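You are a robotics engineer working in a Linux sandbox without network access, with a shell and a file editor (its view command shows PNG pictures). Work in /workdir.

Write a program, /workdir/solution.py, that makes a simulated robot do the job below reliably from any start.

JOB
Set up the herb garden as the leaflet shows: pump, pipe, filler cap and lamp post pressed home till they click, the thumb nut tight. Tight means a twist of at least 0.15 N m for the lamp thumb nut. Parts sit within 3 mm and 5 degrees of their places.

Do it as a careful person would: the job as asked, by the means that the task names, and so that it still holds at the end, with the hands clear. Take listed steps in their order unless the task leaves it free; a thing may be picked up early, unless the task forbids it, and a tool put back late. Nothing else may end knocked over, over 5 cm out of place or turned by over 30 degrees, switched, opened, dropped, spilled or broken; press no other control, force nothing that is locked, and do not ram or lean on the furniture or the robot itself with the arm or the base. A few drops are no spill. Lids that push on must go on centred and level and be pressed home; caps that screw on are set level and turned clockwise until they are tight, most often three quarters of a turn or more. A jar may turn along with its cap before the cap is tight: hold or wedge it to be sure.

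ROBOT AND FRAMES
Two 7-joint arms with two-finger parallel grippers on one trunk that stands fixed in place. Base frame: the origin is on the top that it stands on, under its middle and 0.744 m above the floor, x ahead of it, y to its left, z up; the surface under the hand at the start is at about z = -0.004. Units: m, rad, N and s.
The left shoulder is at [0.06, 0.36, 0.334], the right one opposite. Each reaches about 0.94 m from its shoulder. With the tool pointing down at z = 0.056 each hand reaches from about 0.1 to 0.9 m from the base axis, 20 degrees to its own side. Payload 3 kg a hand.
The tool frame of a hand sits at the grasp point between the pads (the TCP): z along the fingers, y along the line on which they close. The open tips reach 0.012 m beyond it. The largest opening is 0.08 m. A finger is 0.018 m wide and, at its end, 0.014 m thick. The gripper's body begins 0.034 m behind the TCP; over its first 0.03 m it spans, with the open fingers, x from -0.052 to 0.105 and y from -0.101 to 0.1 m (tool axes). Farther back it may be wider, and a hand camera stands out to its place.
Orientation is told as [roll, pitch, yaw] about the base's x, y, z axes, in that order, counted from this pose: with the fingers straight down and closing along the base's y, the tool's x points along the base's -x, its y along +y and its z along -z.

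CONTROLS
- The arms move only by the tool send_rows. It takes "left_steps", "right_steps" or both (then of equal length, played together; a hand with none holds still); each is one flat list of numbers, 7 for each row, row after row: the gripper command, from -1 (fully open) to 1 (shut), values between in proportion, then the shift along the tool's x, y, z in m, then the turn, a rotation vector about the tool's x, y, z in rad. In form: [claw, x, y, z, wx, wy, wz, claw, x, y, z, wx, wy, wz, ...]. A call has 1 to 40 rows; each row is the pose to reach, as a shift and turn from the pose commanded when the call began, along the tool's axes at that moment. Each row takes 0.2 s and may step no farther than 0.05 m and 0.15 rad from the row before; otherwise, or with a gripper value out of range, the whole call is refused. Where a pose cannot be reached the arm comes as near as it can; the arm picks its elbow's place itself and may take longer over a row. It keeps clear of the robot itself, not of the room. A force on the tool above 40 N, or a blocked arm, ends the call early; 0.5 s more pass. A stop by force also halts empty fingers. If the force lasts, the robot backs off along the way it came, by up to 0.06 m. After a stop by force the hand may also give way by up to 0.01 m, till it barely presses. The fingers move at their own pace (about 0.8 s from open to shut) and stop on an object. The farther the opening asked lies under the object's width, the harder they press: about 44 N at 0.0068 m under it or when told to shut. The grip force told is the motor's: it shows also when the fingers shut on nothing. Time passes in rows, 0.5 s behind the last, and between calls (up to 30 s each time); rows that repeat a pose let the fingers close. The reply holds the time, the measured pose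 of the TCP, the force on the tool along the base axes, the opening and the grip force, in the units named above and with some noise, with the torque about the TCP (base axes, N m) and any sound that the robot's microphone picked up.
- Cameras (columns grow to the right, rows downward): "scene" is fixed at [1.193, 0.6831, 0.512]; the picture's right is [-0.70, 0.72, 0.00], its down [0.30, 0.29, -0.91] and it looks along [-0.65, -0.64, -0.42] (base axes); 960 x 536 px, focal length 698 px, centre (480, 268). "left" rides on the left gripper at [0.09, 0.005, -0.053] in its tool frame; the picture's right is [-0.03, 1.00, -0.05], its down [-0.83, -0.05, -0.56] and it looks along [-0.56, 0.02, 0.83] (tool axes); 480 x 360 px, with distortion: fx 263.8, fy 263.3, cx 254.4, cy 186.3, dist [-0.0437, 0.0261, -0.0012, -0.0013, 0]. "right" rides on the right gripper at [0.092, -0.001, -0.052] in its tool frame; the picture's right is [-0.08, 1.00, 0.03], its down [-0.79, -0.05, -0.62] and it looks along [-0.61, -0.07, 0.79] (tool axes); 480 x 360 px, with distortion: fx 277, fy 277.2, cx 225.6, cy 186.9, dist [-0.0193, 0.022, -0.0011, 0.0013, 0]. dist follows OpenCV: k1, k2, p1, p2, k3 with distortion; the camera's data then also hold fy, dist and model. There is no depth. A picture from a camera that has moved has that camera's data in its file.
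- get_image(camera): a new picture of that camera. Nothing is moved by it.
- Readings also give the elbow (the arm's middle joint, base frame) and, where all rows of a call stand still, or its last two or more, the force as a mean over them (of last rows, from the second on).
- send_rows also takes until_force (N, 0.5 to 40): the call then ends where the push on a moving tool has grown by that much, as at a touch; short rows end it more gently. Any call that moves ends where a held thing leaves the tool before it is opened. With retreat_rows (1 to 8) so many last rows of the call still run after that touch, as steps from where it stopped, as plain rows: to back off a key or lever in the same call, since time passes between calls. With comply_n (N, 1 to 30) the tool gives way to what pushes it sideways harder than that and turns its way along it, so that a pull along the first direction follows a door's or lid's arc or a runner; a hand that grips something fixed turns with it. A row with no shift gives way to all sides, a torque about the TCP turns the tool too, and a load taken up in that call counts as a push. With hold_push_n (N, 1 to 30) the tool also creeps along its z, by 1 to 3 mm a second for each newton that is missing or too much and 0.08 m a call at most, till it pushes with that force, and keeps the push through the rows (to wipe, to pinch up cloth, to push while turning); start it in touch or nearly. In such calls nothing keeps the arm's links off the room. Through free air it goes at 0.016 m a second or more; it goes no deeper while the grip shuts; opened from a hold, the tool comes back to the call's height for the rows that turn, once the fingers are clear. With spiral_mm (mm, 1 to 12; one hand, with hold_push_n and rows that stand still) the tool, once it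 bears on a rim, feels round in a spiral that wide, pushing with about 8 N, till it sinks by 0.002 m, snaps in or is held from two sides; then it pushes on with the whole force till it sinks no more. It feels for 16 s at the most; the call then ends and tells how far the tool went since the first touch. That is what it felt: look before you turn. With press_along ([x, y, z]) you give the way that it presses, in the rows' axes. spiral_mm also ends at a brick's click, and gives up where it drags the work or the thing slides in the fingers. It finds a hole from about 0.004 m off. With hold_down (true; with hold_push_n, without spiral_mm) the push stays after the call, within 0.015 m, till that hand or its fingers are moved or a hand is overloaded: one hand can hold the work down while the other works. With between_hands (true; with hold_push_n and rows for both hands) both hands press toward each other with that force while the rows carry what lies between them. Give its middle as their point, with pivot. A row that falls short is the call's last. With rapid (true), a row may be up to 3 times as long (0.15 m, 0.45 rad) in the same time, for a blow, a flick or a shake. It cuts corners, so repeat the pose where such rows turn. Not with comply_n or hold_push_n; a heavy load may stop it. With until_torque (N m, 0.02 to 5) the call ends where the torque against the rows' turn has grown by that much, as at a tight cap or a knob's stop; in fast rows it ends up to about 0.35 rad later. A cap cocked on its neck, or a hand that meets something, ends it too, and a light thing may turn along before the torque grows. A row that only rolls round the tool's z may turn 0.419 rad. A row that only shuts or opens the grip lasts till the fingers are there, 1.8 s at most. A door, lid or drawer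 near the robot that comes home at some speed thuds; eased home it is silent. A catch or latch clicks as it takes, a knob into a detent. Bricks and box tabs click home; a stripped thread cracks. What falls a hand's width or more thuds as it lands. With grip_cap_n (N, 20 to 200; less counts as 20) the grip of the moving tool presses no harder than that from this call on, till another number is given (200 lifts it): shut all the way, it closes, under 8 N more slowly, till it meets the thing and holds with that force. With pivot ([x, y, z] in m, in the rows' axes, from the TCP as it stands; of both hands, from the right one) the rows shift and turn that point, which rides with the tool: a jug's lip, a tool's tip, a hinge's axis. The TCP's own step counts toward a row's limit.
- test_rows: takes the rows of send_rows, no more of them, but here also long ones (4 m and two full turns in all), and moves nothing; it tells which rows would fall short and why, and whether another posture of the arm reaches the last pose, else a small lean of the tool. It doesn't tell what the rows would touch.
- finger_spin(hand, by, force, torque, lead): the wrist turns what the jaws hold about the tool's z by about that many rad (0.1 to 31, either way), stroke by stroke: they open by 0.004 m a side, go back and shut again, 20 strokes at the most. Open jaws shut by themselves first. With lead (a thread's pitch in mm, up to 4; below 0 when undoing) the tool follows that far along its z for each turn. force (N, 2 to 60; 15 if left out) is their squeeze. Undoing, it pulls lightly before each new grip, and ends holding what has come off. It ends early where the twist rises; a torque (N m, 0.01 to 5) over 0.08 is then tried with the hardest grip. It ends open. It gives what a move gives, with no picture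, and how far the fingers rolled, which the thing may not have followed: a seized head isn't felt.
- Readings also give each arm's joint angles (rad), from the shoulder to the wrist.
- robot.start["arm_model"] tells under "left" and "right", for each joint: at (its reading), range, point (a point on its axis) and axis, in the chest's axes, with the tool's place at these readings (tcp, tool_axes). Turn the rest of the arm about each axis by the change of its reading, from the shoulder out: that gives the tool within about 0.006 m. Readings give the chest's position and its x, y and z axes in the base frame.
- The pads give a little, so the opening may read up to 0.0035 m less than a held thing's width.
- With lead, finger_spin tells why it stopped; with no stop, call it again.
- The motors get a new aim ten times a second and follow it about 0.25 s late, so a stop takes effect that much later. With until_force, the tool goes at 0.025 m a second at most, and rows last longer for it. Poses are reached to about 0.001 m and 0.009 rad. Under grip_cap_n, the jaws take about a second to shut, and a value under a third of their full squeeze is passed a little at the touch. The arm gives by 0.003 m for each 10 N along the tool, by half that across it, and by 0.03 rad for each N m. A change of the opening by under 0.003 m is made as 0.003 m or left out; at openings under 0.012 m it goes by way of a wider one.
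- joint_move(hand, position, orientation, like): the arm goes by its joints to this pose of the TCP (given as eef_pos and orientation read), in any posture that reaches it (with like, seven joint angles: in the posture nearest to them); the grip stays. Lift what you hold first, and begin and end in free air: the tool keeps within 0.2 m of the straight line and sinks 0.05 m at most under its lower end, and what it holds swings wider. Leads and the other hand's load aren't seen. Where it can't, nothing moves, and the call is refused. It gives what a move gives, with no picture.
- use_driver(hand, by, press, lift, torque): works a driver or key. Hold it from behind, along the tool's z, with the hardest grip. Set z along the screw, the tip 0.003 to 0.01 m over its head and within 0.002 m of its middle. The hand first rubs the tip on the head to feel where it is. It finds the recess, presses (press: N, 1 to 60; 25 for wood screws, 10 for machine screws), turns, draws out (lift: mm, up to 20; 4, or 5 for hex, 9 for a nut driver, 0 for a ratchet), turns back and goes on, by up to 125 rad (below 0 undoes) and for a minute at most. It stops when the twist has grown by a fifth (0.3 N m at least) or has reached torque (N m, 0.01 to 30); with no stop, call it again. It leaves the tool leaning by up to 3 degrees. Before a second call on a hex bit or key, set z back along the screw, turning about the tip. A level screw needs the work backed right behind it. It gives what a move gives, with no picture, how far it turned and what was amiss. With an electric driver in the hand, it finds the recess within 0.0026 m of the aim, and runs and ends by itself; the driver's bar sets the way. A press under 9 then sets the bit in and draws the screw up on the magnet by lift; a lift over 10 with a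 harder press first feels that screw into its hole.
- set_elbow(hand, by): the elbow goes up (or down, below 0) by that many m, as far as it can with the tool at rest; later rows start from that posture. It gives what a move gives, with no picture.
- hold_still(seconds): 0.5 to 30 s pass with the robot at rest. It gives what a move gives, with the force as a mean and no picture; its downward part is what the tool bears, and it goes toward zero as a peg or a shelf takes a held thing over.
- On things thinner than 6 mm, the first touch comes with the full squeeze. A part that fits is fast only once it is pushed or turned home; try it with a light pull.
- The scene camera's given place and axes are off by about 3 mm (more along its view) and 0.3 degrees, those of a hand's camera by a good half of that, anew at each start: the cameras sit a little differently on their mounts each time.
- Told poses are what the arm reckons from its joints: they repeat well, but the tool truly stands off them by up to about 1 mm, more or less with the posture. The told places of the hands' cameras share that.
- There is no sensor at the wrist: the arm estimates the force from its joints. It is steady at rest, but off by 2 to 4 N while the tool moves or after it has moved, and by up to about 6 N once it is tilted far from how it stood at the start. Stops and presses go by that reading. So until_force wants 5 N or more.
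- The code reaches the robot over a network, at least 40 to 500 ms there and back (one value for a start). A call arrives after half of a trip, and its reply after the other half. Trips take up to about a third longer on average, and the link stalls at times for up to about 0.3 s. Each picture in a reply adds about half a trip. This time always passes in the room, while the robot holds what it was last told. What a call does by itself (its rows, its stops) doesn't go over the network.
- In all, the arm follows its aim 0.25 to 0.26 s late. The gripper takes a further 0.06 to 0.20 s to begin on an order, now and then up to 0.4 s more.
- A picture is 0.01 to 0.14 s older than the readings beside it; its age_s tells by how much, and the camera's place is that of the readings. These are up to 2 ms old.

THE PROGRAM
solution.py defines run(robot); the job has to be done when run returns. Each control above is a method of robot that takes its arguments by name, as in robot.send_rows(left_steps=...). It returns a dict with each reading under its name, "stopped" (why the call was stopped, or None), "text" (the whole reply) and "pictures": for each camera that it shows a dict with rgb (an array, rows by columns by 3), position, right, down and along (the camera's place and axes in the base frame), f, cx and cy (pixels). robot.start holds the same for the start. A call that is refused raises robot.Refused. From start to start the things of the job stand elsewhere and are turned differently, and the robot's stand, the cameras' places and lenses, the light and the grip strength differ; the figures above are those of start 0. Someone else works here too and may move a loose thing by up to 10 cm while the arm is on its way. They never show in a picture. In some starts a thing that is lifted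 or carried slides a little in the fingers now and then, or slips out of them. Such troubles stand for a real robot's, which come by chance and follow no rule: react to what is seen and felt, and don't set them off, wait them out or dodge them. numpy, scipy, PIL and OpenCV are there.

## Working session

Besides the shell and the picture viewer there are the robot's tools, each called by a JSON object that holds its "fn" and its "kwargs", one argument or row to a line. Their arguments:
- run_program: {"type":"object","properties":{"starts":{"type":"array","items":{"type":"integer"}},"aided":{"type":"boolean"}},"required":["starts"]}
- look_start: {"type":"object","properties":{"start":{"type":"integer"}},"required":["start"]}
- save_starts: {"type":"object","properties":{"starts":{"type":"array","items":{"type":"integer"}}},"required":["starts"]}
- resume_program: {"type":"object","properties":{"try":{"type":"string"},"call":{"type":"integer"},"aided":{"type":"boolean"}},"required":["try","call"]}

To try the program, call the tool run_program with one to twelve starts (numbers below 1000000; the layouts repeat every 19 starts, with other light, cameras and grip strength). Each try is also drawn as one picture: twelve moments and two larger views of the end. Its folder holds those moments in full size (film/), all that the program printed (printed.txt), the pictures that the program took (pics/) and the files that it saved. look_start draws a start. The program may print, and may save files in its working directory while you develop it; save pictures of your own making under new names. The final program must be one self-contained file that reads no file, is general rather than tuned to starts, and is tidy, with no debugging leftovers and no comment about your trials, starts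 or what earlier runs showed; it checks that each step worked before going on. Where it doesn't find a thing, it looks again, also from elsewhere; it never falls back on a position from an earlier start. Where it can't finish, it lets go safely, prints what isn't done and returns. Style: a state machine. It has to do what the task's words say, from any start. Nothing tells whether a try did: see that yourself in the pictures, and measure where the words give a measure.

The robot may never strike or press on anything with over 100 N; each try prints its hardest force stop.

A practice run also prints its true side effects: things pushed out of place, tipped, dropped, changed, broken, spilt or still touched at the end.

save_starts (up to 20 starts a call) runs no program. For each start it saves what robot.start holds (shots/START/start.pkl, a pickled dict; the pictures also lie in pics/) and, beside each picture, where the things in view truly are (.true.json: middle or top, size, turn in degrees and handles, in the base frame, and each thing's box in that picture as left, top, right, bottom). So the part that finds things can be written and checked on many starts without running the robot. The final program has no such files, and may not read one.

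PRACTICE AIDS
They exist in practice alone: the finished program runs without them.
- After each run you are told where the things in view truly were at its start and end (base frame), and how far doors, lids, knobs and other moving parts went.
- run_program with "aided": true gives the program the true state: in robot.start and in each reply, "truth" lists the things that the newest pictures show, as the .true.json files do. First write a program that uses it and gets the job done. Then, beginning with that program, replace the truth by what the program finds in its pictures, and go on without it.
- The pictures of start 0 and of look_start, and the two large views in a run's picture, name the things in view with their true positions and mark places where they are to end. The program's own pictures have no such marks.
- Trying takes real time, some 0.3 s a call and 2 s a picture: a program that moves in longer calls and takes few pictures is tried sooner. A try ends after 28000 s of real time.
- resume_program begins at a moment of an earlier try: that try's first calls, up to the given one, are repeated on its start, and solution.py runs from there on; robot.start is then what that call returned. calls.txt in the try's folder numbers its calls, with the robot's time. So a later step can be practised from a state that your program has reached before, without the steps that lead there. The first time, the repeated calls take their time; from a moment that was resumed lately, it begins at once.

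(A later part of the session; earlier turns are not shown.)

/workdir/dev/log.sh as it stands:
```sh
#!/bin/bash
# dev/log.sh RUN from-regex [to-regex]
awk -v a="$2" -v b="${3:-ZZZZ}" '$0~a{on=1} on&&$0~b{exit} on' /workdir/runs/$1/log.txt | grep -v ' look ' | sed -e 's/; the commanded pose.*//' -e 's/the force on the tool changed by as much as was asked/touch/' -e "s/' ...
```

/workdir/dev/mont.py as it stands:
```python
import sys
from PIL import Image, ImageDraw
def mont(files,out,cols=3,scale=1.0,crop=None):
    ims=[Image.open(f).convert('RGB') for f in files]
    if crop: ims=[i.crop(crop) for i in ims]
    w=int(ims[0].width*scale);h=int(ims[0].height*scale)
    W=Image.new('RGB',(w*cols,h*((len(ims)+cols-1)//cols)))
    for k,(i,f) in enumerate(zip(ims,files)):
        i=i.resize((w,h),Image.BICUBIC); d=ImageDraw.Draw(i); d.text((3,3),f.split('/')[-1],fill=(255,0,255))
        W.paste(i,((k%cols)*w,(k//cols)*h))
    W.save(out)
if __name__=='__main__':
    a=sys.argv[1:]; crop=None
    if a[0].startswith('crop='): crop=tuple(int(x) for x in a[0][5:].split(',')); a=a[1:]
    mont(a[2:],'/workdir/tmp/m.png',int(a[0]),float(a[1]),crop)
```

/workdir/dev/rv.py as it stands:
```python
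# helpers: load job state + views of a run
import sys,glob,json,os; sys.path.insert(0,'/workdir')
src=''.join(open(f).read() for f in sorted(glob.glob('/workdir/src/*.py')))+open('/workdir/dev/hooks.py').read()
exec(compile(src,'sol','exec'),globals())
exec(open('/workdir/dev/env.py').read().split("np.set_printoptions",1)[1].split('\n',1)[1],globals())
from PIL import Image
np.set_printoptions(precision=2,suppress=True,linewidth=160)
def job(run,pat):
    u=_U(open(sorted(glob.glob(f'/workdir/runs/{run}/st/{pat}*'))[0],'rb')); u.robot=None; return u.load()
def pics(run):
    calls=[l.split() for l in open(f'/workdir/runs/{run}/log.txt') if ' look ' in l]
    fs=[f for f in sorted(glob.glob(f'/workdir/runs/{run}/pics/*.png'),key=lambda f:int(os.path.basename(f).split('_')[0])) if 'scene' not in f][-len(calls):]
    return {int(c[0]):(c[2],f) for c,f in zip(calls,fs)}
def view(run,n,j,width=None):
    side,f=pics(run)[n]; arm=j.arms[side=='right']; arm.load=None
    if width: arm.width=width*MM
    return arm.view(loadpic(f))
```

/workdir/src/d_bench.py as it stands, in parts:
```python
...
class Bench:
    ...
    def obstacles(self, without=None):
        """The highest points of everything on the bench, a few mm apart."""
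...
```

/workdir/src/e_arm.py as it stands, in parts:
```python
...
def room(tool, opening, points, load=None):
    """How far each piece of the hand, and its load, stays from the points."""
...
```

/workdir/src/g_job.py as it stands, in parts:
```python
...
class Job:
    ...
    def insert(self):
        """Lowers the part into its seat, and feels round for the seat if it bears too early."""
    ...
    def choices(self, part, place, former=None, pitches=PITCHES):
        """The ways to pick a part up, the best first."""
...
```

{"fn": "run_program", "kwargs": {
  "starts": [0,1,2,4],
  "aided": true
}}

```text
start 0: the program ran to its end; ended at 1129 s after 756 calls; force stops 0; side effects: none; picture: runs/024_start0/film.png
truly, at the start (base frame, m): herb garden tank middle [0.446, 0.039, 0.038], turned -81.0 degrees; planting deck middle [0.511, -0.349, 0.015], turned 2.0 degrees; net pot middle [0.626, -0.209, 0.026], turned -99.0 degrees; seed plug middle [0.609, -0.155, 0.031]; sprouting dome middle [0.636, -0.079, 0.02], turned 59.0 degrees; net pot middle [0.461, -0.246, 0.026], turned -8.0 degrees; seed plug middle [0.522, -0.172, 0.031]; sprouting dome middle [0.383, -0.234, 0.019], turned 83.0 degrees; net pot middle [0.56, -0.221, 0.026], turned 150.0 degrees; seed plug middle [0.48, -0.154, 0.031]; sprouting dome middle [0.642, -0.015, 0.02], turned 128.0 degrees; net pot middle [0.68, 0.13, 0.026], turned -18.0 degrees; seed plug middle [0.239, -0.25, 0.027]; sprouting dome middle [0.659, 0.055, 0.02], turned -171.0 degrees; water gauge middle [0.684, 0.265, 0.039], turned -168.0 degrees; grow lamp middle [0.501, 0.406, 0.011], turned 177.0 degrees
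truly, at the end (base frame, m): herb garden tank middle [0.446, 0.039, 0.038], turned -81.0 degrees; planting deck middle [0.431, 0.036, 0.085], turned -81.0 degrees; net pot middle [0.403, 0.067, 0.062], turned 1.0 degrees; seed plug middle [0.402, 0.066, 0.071]; sprouting dome middle [0.636, -0.079, 0.02], turned 59.0 degrees; net pot middle [0.423, -0.065, 0.062], turned 69.0 degrees; seed plug middle [0.413, -0.001, 0.071]; sprouting dome middle [0.383, -0.234, 0.019], turned 83.0 degrees; net pot middle [0.413, -0.001, 0.062], turned -172.0 degrees; seed plug middle [0.393, 0.131, 0.071]; sprouting dome middle [0.642, -0.015, 0.02], turned 128.0 degrees; net pot middle [0.393, 0.131, 0.062], turned 5.0 degrees; seed plug middle [0.239, -0.25, 0.027]; sprouting dome middle [0.659, 0.055, 0.02], turned -171.0 degrees; water gauge middle [0.684, 0.265, 0.039], turned -168.0 degrees; grow lamp middle [0.501, 0.406, 0.011], turned 177.0 degrees
grasp: the left hand fell short: stopped in row 3 (left hand): the arm was blocked (forearm on something outside); the commanded pose is now the measured one
grasp: the left hand fell short: stopped in row 3 (left hand): the arm was blocked (forearm on something outside); the commanded pose is now the measured one
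grasp: the left hand fell short: stopped in row 3 (left hand): the arm was blocked (forearm on something outside); the commanded pose is now the measured one
grasp: the left hand fell short: stopped in row 3 (left hand): the arm was blocked (forearm on something outside); the commanded pose is now the measured one
grasp: the left hand fell short: stopped in row 3 (left hand): the arm was blocked (forearm on something outside); the commanded pose is now the measured one
grasp: the left hand was stopped: stopped in row 3 (left hand): the arm was blocked (forearm on something outside); the commanded pose is now the measured one
grasp: the left hand fell short: stopped in row 3 (left hand): the arm was blocked; the commanded pose is now the measured one
grasp: the left hand fell short: stopped in row 3 (left hand): the arm was blocked (forearm on something outside); the commanded pose is now the measured one
grasp: the left hand was stopped: stopped in row 4 (left hand): the arm was blocked (forearm on something outside); the commanded pose is now the measured one
grasp: the left hand fell short: stopped in row 3 (left hand): the arm was blocked (forearm on something outside); the commanded pose is now the measured one
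grasp: the left hand was stopped: stopped in row 4 (left hand): the arm was blocked (forearm on something outside); the commanded pose is now the measured one
grasp: the left hand was stopped: stopped in row 2 (left hand): the arm was blocked (forearm on something outside); the commanded pose is now the measured one
grasp: the left hand was stopped: stopped in row 4 (left hand): the arm was blocked (forearm on something outside); the commanded pose is now the measured one
grasp: the left hand fell short: stopped in row 3 (left hand): the arm was blocked (forearm on something outside); the commanded pose is now the measured one
grasp: the left hand was stopped: stopped in row 6 (left hand): the arm was blocked (forearm on something outside); the commanded pose is now the measured one
Not done: plug, dome, dome, dome, dome, cap, gauge, post, lamp, nut

start 1: the program ran to its end; ended at 1293 s after 891 calls; force stops 8, the hardest at 88 N; side effects: none; picture: runs/024_start1/film.png
truly, at the start (base frame, m): herb garden tank middle [0.443, -0.021, 0.039], turned 84.0 degrees; planting deck middle [0.485, -0.399, 0.016], turned -10.0 degrees; net pot middle [0.555, -0.297, 0.027], turned 43.0 degrees; seed plug middle [0.455, -0.23, 0.033]; sprouting dome middle [0.614, -0.317, 0.021], turned -177.0 degrees; net pot middle [0.629, -0.086, 0.027], turned 68.0 degrees; seed plug middle [0.612, -0.252, 0.033]; sprouting dome middle [0.594, -0.145, 0.021], turned -58.0 degrees; net pot middle [0.641, -0.024, 0.027], turned 29.0 degrees; seed plug middle [0.503, -0.243, 0.033]; sprouting dome middle [0.465, -0.294, 0.021], turned 172.0 degrees; net pot middle [0.637, 0.048, 0.027], turned -5.0 degrees; seed plug middle [0.301, -0.188, 0.029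]; sprouting dome middle [0.301, -0.258, 0.017], turned -86.0 degrees; water gauge middle [0.716, 0.138, 0.04], turned 2.0 degrees; grow lamp middle [0.56, 0.33, 0.013], turned 167.0 degrees
truly, at the end (base frame, m): herb garden tank middle [0.441, -0.022, 0.039], turned 84.0 degrees; planting deck middle [0.456, -0.024, 0.086], turned 84.0 degrees; net pot middle [0.47, -0.125, 0.063], turned 23.0 degrees; seed plug middle [0.484, 0.007, 0.072]; sprouting dome middle [0.47, -0.124, 0.1], turned -153.0 degrees; net pot middle [0.477, -0.06, 0.063], turned 138.0 degrees; seed plug middle [0.47, -0.125, 0.072]; sprouting dome middle [0.487, 0.07, 0.1], turned -126.0 degrees; net pot middle [0.484, 0.007, 0.063], turned -19.0 degrees; seed plug middle [0.477, -0.06, 0.072]; sprouting dome middle [0.477, -0.059, 0.1], turned -153.0 degrees; net pot middle [0.489, 0.07, 0.063], turned 30.0 degrees; seed plug middle [0.488, 0.07, 0.072]; sprouting dome middle [0.483, 0.007, 0.1], turned -93.0 degrees; water gauge middle [0.411, -0.132, 0.058], turned -80.0 degrees; grow lamp middle [0.56, 0.33, 0.013], turned 167.0 degrees
approach: the left hand fell short: stopped in row 7 (left hand): the force on the tool passed its limit at 88 N (the readings are from after the stop); the commanded pose is now the measured one
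approach: the left hand fell short: stopped in row 4 (left hand): the force on the tool passed its limit at 49 N (the readings are from after the stop); the commanded pose is now the measured one
grasp: the left hand fell short: stopped in row 3 (left hand): the force on the tool passed its limit at 52 N (the readings are from after the stop); the commanded pose is now the measured one
grasp: the left hand fell short: stopped in row 3 (left hand): the force on the tool passed its limit at 58 N (the readings are from after the stop); the commanded pose is now the measured one
approach: the left hand fell short: stopped in row 7 (left hand): the force on the tool passed its limit at 40 N (the readings are from after the stop); the commanded pose is now the measured one
grasp: the left hand fell short: stopped in row 3 (left hand): the force on the tool passed its limit at 45 N (the readings are from after the stop); the commanded pose is now the measured one
grasp: the fingers met something above the post
approach: the left hand fell short: stopped in row 7 (left hand): the force on the tool passed its limit at 40 N (the readings are from after the stop); the commanded pose is now the measured one
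approach: the left hand fell short: stopped in row 7 (left hand): the force on the tool passed its limit at 40 N (the readings are from after the stop); the commanded pose is now the measured one
grasp: the fingers met something above the post
grasp: the fingers met something above the post
grasp: the fingers met something above the post
grasp: the fingers met something above the post
grasp: the fingers met something above the post
Not done: post, lamp, nut

start 2: the program crashed; ended at 1096 s after 609 calls; force stops 0; side effects: the hand isn't clear of hg post; picture: runs/024_start2/film.png
truly, at the start (base frame, m): herb garden tank middle [0.491, -0.118, 0.032], turned 87.0 degrees; planting deck middle [0.551, -0.501, 0.012], turned -12.0 degrees; net pot middle [0.675, -0.184, 0.022], turned -20.0 degrees; seed plug middle [0.7, -0.342, 0.026]; sprouting dome middle [0.689, -0.396, 0.016], turned -142.0 degrees; net pot middle [0.542, -0.384, 0.022], turned 25.0 degrees; seed plug middle [0.608, -0.321, 0.026]; sprouting dome middle [0.687, -0.118, 0.016], turned -177.0 degrees; net pot middle [0.632, -0.237, 0.022], turned -52.0 degrees; seed plug middle [0.524, -0.334, 0.026]; sprouting dome middle [0.606, -0.379, 0.016], turned -95.0 degrees; net pot middle [0.732, -0.05, 0.022], turned 90.0 degrees; seed plug middle [0.418, -0.358, 0.026]; sprouting dome middle [0.35, -0.415, 0.012], turned 88.0 degrees; water gauge middle [0.713, 0.134, 0.033], turned -54.0 degrees; grow lamp middle [0.555, 0.231, 0.008], turned 172.0 degrees
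truly, at the end (base frame, m): herb garden tank middle [0.49, -0.118, 0.032], turned 87.0 degrees; planting deck middle [0.505, -0.119, 0.074], turned 87.0 degrees; net pot middle [0.528, -0.09, 0.053], turned -52.0 degrees; seed plug middle [0.524, -0.15, 0.062]; sprouting dome middle [0.525, -0.151, 0.087], turned -85.0 degrees; net pot middle [0.522, -0.21, 0.053], turned 7.0 degrees; seed plug middle [0.531, -0.029, 0.062]; sprouting dome middle [0.531, -0.03, 0.087], turned -150.0 degrees; net pot middle [0.525, -0.15, 0.053], turned -98.0 degrees; seed plug middle [0.528, -0.09, 0.062]; sprouting dome middle [0.528, -0.09, 0.087], turned -69.0 degrees; net pot middle [0.531, -0.03, 0.053], turned 102.0 degrees; seed plug middle [0.522, -0.21, 0.062]; sprouting dome middle [0.522, -0.21, 0.087], turned 71.0 degrees; water gauge middle [0.47, -0.219, 0.048], turned -162.0 degrees; grow lamp middle [0.481, -0.117, 0.203], turned 87.0 degrees
carry: the tank is not where it was
grasp: the fingers met something above the post
grasp: the fingers met something above the post
grasp: the fingers met something above the post
Traceback (most recent call last):
  File "solution.py", line 1760, in run
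    job.run()
    ~~~~~~~^^
  File "solution.py", line 1283, in run
    self.state = getattr(self, self.state.value)()
                 ~~~~~~~~~~~~~~~~~~~~~~~~~~~~~~~^^
  File "solution.py", line 1754, in go
    try: nxt=fn(job)
             ~~^^^^^
  File "solution.py", line 1507, in tighten
    if arm.screw(min(2 * math.pi * turns + 4, 25), NUT_TORQUES[slips > 2]):
                                                   ~~~~~~~~~~~^^^^^^^^^^^
TypeError: tuple indices must be integers or slices, not numpy.bool

start 4: the program ran to its end; ended at 672 s after 394 calls; force stops 0; side effects: none; picture: runs/024_start4/film.png
truly, at the start (base frame, m): herb garden tank middle [0.393, -0.02, 0.032], turned 74.0 degrees; planting deck middle [0.419, -0.422, 0.012], turned 157.0 degrees; net pot middle [0.517, -0.193, 0.021], turned -105.0 degrees; seed plug middle [0.57, -0.289, 0.026]; sprouting dome middle [0.565, -0.121, 0.016], turned -128.0 degrees; net pot middle [0.535, -0.36, 0.022], turned -177.0 degrees; seed plug middle [0.444, -0.288, 0.026]; sprouting dome middle [0.474, -0.331, 0.016], turned -78.0 degrees; net pot middle [0.559, -0.059, 0.021], turned -26.0 degrees; seed plug middle [0.425, -0.255, 0.026]; sprouting dome middle [0.39, -0.311, 0.016], turned -124.0 degrees; net pot middle [0.32, -0.276, 0.022], turned 128.0 degrees; seed plug middle [0.284, -0.181, 0.022]; sprouting dome middle [0.589, 0.002, 0.016], turned 57.0 degrees; water gauge middle [0.666, 0.116, 0.032], turned -171.0 degrees; grow lamp middle [0.549, 0.296, 0.008], turned 171.0 degrees
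truly, at the end (base frame, m): herb garden tank middle [0.393, -0.02, 0.032], turned 74.0 degrees; planting deck middle [0.407, -0.024, 0.073], turned 74.0 degrees; net pot middle [0.436, 0.0, 0.052], turned -17.0 degrees; seed plug middle [0.57, -0.289, 0.026]; sprouting dome middle [0.565, -0.121, 0.016], turned -128.0 degrees; net pot middle [0.535, -0.36, 0.022], turned -177.0 degrees; seed plug middle [0.444, -0.288, 0.026]; sprouting dome middle [0.474, -0.331, 0.016], turned -78.0 degrees; net pot middle [0.559, -0.059, 0.021], turned -26.0 degrees; seed plug middle [0.425, -0.255, 0.026]; sprouting dome middle [0.39, -0.311, 0.016], turned -124.0 degrees; net pot middle [0.32, -0.276, 0.022], turned 128.0 degrees; seed plug middle [0.284, -0.181, 0.022]; sprouting dome middle [0.589, 0.002, 0.016], turned 57.0 degrees; water gauge middle [0.507, 0.162, 0.008], turned 88.0 degrees; grow lamp middle [0.599, 0.288, 0.008], turned 164.0 degrees
grasp: the fingers met something above the pipe
grasp: the fingers met something above the pipe
grasp: the fingers met something above the pipe
grasp: the fingers met something above the pipe
grasp: the fingers met something above the pipe
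grasp: the fingers met something above the pipe
grasp: the fingers met something above the pipe
approach: the left hand fell short: out of reach
recover: it found no way there; nothing moved
recover: it found no way there; nothing moved
recover: it found no way there; nothing moved
recover: it found no way there; nothing moved
recover: it found no way there; nothing moved
recover: it found no way there; nothing moved
recover: it found no way there; nothing moved
recover: it found no way there; nothing moved
recover: it found no way there; nothing moved
recover: it found no way there; nothing moved
recover: it found no way there; nothing moved
recover: it found no way there; nothing moved
recover: it found no way there; nothing moved
recover: it found no way there; nothing moved
Not done: pot, pot, pot, plug, plug, plug, plug, dome, dome, dome, dome, cap, gauge, post, lamp, nut
```

```bash
cd /workdir; cat > dev/tr.sh <<'E'
#!/bin/bash
# dev/tr.sh RUN n lines : the lines before the n-th trouble
/workdir/dev/log.sh $1 '^' | grep -m${2:-1} -B${3:-10} '^!!' | tail -$((${3:-10}+1)) | cut -c1-200
E
chmod +x dev/tr.sh; dev/tr.sh 024_start0 1 12; echo; dev/tr.sh 024_start1 1 6; echo; dev/tr.sh 024_start2 1 6; echo;  dev/tr.sh 024_start2 2 10; echo; dev/tr.sh 024_start4 1 9; echo; dev/tr.sh 024_start4 8 14; for s in 0 1 2 4; do grep -E '^[A-Z]' runs/024_start$s/log.txt | tail -1; done
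```

```text
  217 t369 R n4  p(392.8,131.7,151.8) F(1,1,-1) w31.9 g0
    fit check plug s0.57 d(-0.3,0.7,0.1) a(0,0,0) -> p(393.2,133.0,39.5)
CHOOSE plug call 218 t369 wall513
APPROACH plug call 218 t369 wall514
  219 t375 R n16  p(418.9,-420.2,330.5) F(1,0,-1) w31.9 g0.1
  221 t380 L n19  p(240.3,-251.3,209.6) F(1,-1,-1) w59.6 g0.1
    fit settle plug s0.80 d(3.0,0,0) a(0,0,0) -> p(241.7,-250.5,-1.6)
  224 t384 L n7  p(242.7,-250.4,110.4) F(-0,-2,-1) w41.2 g0
    fit settle plug s0.79 d(-0.2,0.2,-0.8) a(0,0,0) -> p(241.6,-250.3,-2.4)
GRASP plug call 225 t384 wall525
    choice left cost1.7 carry w27.1 open41 gc0.0 tool(241.6,-250.3,60.5) polar(-1.28,0.64,0.06,0.00,0.00,-1.60)
  226 t386 L n3  p(243.4,-256.2,107.0) F(-0,-1,-2) w41.2 g0 >> the left forearm leant on something, up to 43 N hardest press of base, trunk or arm so far: 42 N stopped in row 3: the arm was blocked (f
!! TROUBLE the left hand fell short: stopped in row 3: the arm was blocked (forearm on something outside)

    fit check gauge s0.85 d(0.3,-0.6,0) a(0,0,0) -> p(412.5,-131.7,19.2)
CHOOSE post call 419 t686 wall996
APPROACH post call 419 t686 wall996
  421 t690 L n10  p(549.6,163.3,173.0) F(2,-0,2) w59.8 g0
    fit settle post s0.72 d(1.2,0.4,0.1) a(-0.1,0,-0.2) -> p(640.5,131.8,11.5) tilt90.1
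  424 t692 L n7  p(552.8,163.8,84.4) F(-0,0,1) w38.2 g0.2 >> stopped in row 7: the force on the tool passed its limit at 88 N (the readings are from after the stop)
!! TROUBLE the left hand fell short: stopped in row 7: the force on the tool passed its limit at 88 N (the readings are from after the stop)

    fit host deck s0.88 d(1.7,-0.4,0) a(0,0,-0.1) -> p(505.0,-119.0,60.8)
  135 t260 R n5  p(528.0,-90.0,133.4) F(-0,-1,1) w34.6 g16
    fit load pot s0.39 d(0,-0.1,-0.2) a(0,0,0) -> p(528.0,-90.1,81.6) tilt0.3
    fit load pot s0.52 d(0,0,0.5) a(0,-3.2,0) -> p(525.5,-91.5,81.0) tilt2.9
    fit load pot s0.54 d(-0.5,0,0.9) a(0,-3.0,0) -> p(525.2,-91.6,80.6) tilt2.8
    fit host tank s0.01 d(-2.3,0.1,-0.1) a(0,0,0) -> p(500.6,-118.3,-5.5)
!! TROUBLE the tank is not where it was

CHOOSE post call 428 t747 wall1117
APPROACH post call 428 t747 wall1117
  430 t751 L n10  p(611.8,75.1,159.9) F(-0,1,-1) w60.1 g0
    fit settle post s0.66 d(0.4,0.1,0.1) a(1.8,-0.2,0) -> p(678.4,68.6,4.6) tilt89.8
  433 t754 L n7  p(611.0,69.7,62.2) F(-0,0,0) w35.3 g0
    fit settle post s0.69 d(0.1,0,0.2) a(-0.1,0,0.1) -> p(678.8,68.9,8.6) tilt90.8
GRASP post call 434 t754 wall1123
    choice left cost2.2 hand_over w21.2 open35 gc1.0 tool(612.7,69.8,11.6) polar(-0.48,0.62,0.01,0.01,-0.01,-1.89)
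  435 t756 L n3  p(611.9,69.7,47.2) F(1,-1,0) w35.3 g0.1
  436 t759 L n9 {uf: 6} p(612.6,70.1,17.4) F(0,0,1) w35.3 g0 >> stopped in row 9: touch
!! TROUBLE the fingers met something above the post

APPROACH pipe call 44 t103 wall139
  46 t108 L n13  p(763.9,279.5,155.7) F(1,-0,1) w60.5 g0
    fit settle pipe s0.78 d(-0.2,1.3,0) a(0,0,0.6) -> p(770.0,302.6,4.4) tilt96.7
  49 t111 L n7  p(766.6,291.0,57.1) F(-1,-1,0) w31.3 g0
    fit settle pipe s0.76 d(0.4,0.1,0) a(0.2,0,-0.2) -> p(770.5,302.6,4.5) tilt97.0
GRASP pipe call 50 t111 wall147
    choice left cost45.6 hand_over w17.8 open32 gc0.0 tool(769.1,296.9,7.1) polar(-0.09,0.71,0.01,0.12,-0.02,-0.93)
  51 t114 L n3  p(768.3,292.4,42.8) F(0,-1,1) w31.3 g0.1
  52 t116 L n9 {uf: 6} p(769.1,295.9,16.7) F(0,-1,2) w31.3 g0 >> stopped in row 8: touch
!! TROUBLE the fingers met something above the pipe

INSERT pot call 366 t632 wall618
    seated(435.2,-0.5,81.9) polar(0.76,0.52,0.08,-0.01,-0.00,1.05) seat(435.1,-0.6,29.2)
  367 t634 R n3  p(435.1,-0.4,124.0) F(2,3,1) w34.4 g20
  368 t637 R n8 {uf: 6} p(435.4,-0.4,112.9) F(0,4,0) w34.4 g20
  369 t639 R n8 {uf: 6} p(435.4,0.1,89.6) F(3,3,1) w34.4 g20
  370 t642 R n9 {uf: 6} p(435.6,0,81.4) F(2,2,2) w34.4 g20 >> stopped in row 9: touch
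CHECK pot call 370 t642 wall629
  371 t643 R n2  p(435.5,-0.6,81.1) F(0,2,0) w40.6 g0.1
  372 t645 R n4  p(435.4,-1.2,131.3) F(-1,2,2) w40.6 g0
    fit check pot s0.77 d(0.1,0.6,0.1) a(0,0,0) -> p(435.6,0.6,28.8)
CHOOSE pot call 373 t645 wall634
APPROACH pot call 373 t645 wall636
  374 t653 R n16  p(420.9,-420.5,329.1) F(2,3,1) w40.6 g0
  376 t657 L n19  p(335.4,-264.6,328.8) F(6,12,2) w59.8 g0.1 >> left hand out of reach, approached as far as the arm can: row 15 (row 15: the arm would meet the other arm; short by 0.017 m and 0.035 r
!! TROUBLE the left hand fell short: out of reach
FINISH plug call 755 t1125 wall1180
FINISH post call 890 t1289 wall1850
TIGHTEN nut call 607 t1031 wall1425
FINISH pot call 393 t662 wall653
```

```bash
cd /workdir && grep -m1 'leant' runs/024_start0/log.txt | cut -c1-600; grep -m1 'would meet' runs/024_start4/log.txt | cut -c1-700; python3 dev/mont.py 3 0.62 runs/024_start1/ov/0422_post.jpg runs/024_start2/ov/0136_tank.jpg runs/024_start2/ov/0434_post.jpg runs/024_start4/ov/0050_pipe.jpg runs/024_start1/film/$(ls runs/024_start1/film | tail -1) runs/024_start4/film/$(ls runs/024_start4/film | tail -1); ls runs/024_start4/film
```

```text
  226 t386 L n3  p(243.4,-256.2,107.0) F(-0,-1,-2) w41.2 g0 >> the left forearm leant on something, up to 43 N hardest press of base, trunk or arm so far: 42 N stopped in row 3 (left hand): the arm was blocked (forearm on something outside); the commanded pose is now the measured one
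  376 t657 L n19  p(335.4,-264.6,328.8) F(6,12,2) w59.8 g0.1 >> left hand out of reach, approached as far as the arm can: row 15 (row 15: the arm would meet the other arm; short by 0.017 m and 0.035 rad)
00_0s.png
01_22s.png
02_74s.png
03_108s.png
04_138s.png
05_175s.png
06_219s.png
07_275s.png
08_339s.png
09_445s.png
10_552s.png
11_672s.png
```

View /workdir/tmp/m.png

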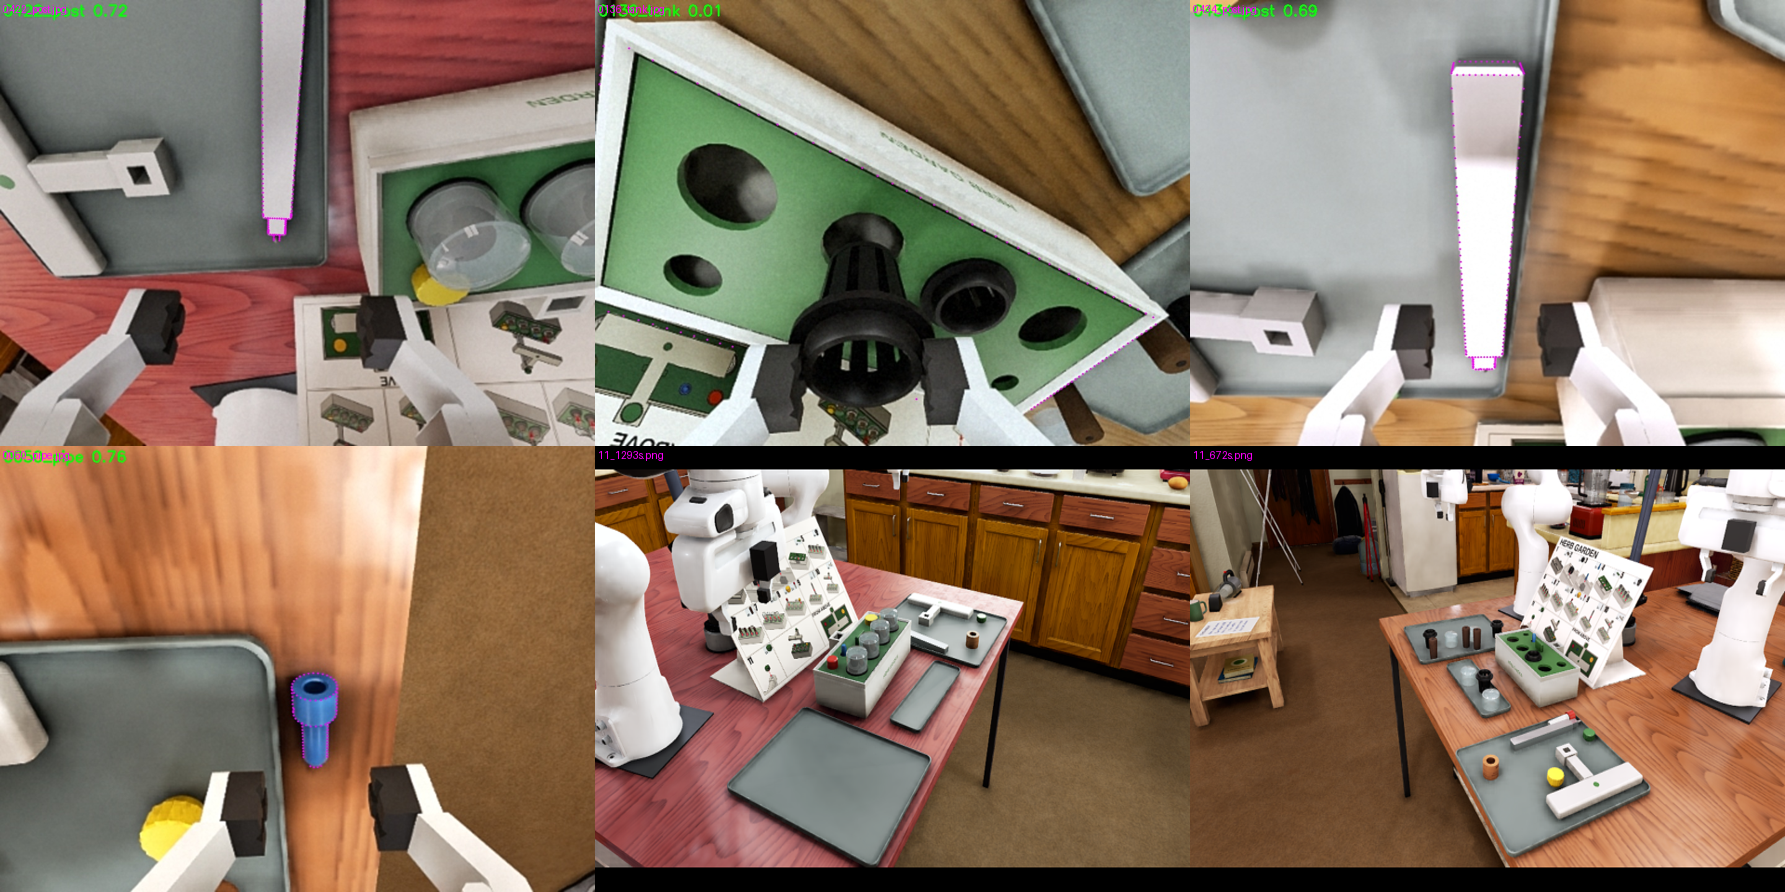

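```bash
cd /workdir
cat > tmp/t.py <<'E'
import sys; sys.path.insert(0,'dev')
from rv import *
R='024_start4'
for f in sorted(glob.glob(f'runs/{R}/st/*choose*')):
    j=job(R,os.path.basename(f)); print(os.path.basename(f),[(t.kind,t.doubted,(t.middle*1e3).round()) for t in j.bench.things if t.kind in('gauge','lamp','pipe')])
j=job('024_start1','0419_app'); 
for c in j.choices(j.part,j.place)[:6]: print(c.cost,c.arm.side,c.use,c.grip.pose.p*1e3,room(j.part.pose@c.grip.pose,c.opening,j.bench.obstacles(j.part))*1e3)
E
python3 tmp/t.py; dev/log.sh 024_start2 '^CARRY pot call 13' '^RECOVER' | head -8;  python3 dev/mont.py 2 0.9 runs/024_start2/ov/0134_tank.jpg runs/024_start2/ov/0136_pot.jpg
```

```text
0022_choose_pump.pkl [('lamp', False, array([548., 297.,   7.])), ('gauge', False, array([666., 116.,  32.])), ('pipe', False, array([765., 280.,   2.]))]
0044_choose_pipe.pkl [('lamp', False, array([548., 297.,   7.])), ('gauge', False, array([666., 116.,  32.])), ('pipe', False, array([765., 280.,   2.]))]
0078_choose_pipe.pkl [('lamp', False, array([548., 297.,   7.])), ('gauge', False, array([666., 116.,  32.])), ('pipe', False, array([765., 282.,   2.]))]
0113_choose_pipe.pkl [('lamp', False, array([548., 297.,   7.])), ('gauge', False, array([666., 116.,  32.])), ('pipe', False, array([765., 282.,   2.]))]
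0148_choose_pipe.pkl [('lamp', False, array([548., 297.,   7.])), ('gauge', False, array([666., 116.,  32.])), ('pipe', False, array([765., 281.,   1.]))]
0183_choose_pipe.pkl [('lamp', False, array([548., 297.,   7.])), ('gauge', False, array([666., 116.,  32.])), ('pipe', False, array([766., 281.,   1.]))]
0218_choose_pipe.pkl [('lamp', False, array([548., 297.,   7.])), ('gauge', False, array([666., 116.,  32.])), ('pipe', False, array([766., 282.,   2.]))]
0253_choose_pipe.pkl [('lamp', False, array([548., 297.,   7.])), ('gauge', False, array([666., 116.,  32.])), ('pipe', False, array([765., 282.,   1.]))]
0288_choose_pipe.pkl [('lamp', False, array([548., 297.,   7.])), ('gauge', False, array([666., 116.,  32.])), ('pipe', False, array([766., 282.,   2.]))]
0325_choose_deck.pkl [('lamp', False, array([548., 297.,   7.])), ('gauge', False, array([666., 116.,  32.])), ('pipe', False, array([363., -65.,  61.]))]
0346_choose_pot.pkl [('lamp', False, array([548., 297.,   7.])), ('gauge', False, array([666., 116.,  32.])), ('pipe', False, array([363., -66.,  61.]))]
0373_choose_pot.pkl [('lamp', False, array([548., 297.,   7.])), ('gauge', False, array([666., 116.,  32.])), ('pipe', False, array([361., -64.,  61.]))]
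52.84056407767903 left State.HAND_OVER [ 0.   11.77 94.52] [ 0.   17.94 20.   11.81 30.   20.95 30.   23.01 30.  ]
53.09362813980509 right State.HAND_OVER [ 0.   11.77 94.52] [ 0.   17.94 20.   11.81 30.   20.95 30.   23.01 30.  ]
53.29883152231885 left State.HAND_OVER [  0.    11.81 115.52] [ 0.   17.94 20.03 11.8  30.   20.95 30.   23.81 30.  ]
53.332441653323585 left State.HAND_OVER [ 0.    9.27 94.52] [ 0.   17.94 18.35  1.81 30.   18.45 30.   25.5  30.  ]
53.575058913801385 right State.HAND_OVER [  0.    11.81 115.52] [ 0.   17.94 20.03 11.8  30.   20.95 30.   23.81 30.  ]
53.585171991953516 right State.HAND_OVER [ 0.    9.27 94.52] [ 0.   17.94 18.35  1.81 30.   18.45 30.   25.5  30.  ]
CARRY pot call 132 t253 wall324
  133 t257 R n19  p(526.8,-90.4,218.2) F(0,-0,0) w34.6 g16
    fit load pot s0.48 d(-0.1,0,-0.8) a(0,0,0) -> p(526.6,-90.0,166.7) tilt0.2
    fit host tank s0.73 d(-1.1,0.2,0) a(0,0,0) -> p(502.9,-118.4,-5.4)
    fit host deck s0.88 d(1.7,-0.4,0) a(0,0,-0.1) -> p(505.0,-119.0,60.8)
  135 t260 R n5  p(528.0,-90.0,133.4) F(-0,-1,1) w34.6 g16
    fit load pot s0.39 d(0,-0.1,-0.2) a(0,0,0) -> p(528.0,-90.1,81.6) tilt0.3
    fit load pot s0.52 d(0,0,0.5) a(0,-3.2,0) -> p(525.5,-91.5,81.0) tilt2.9
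```

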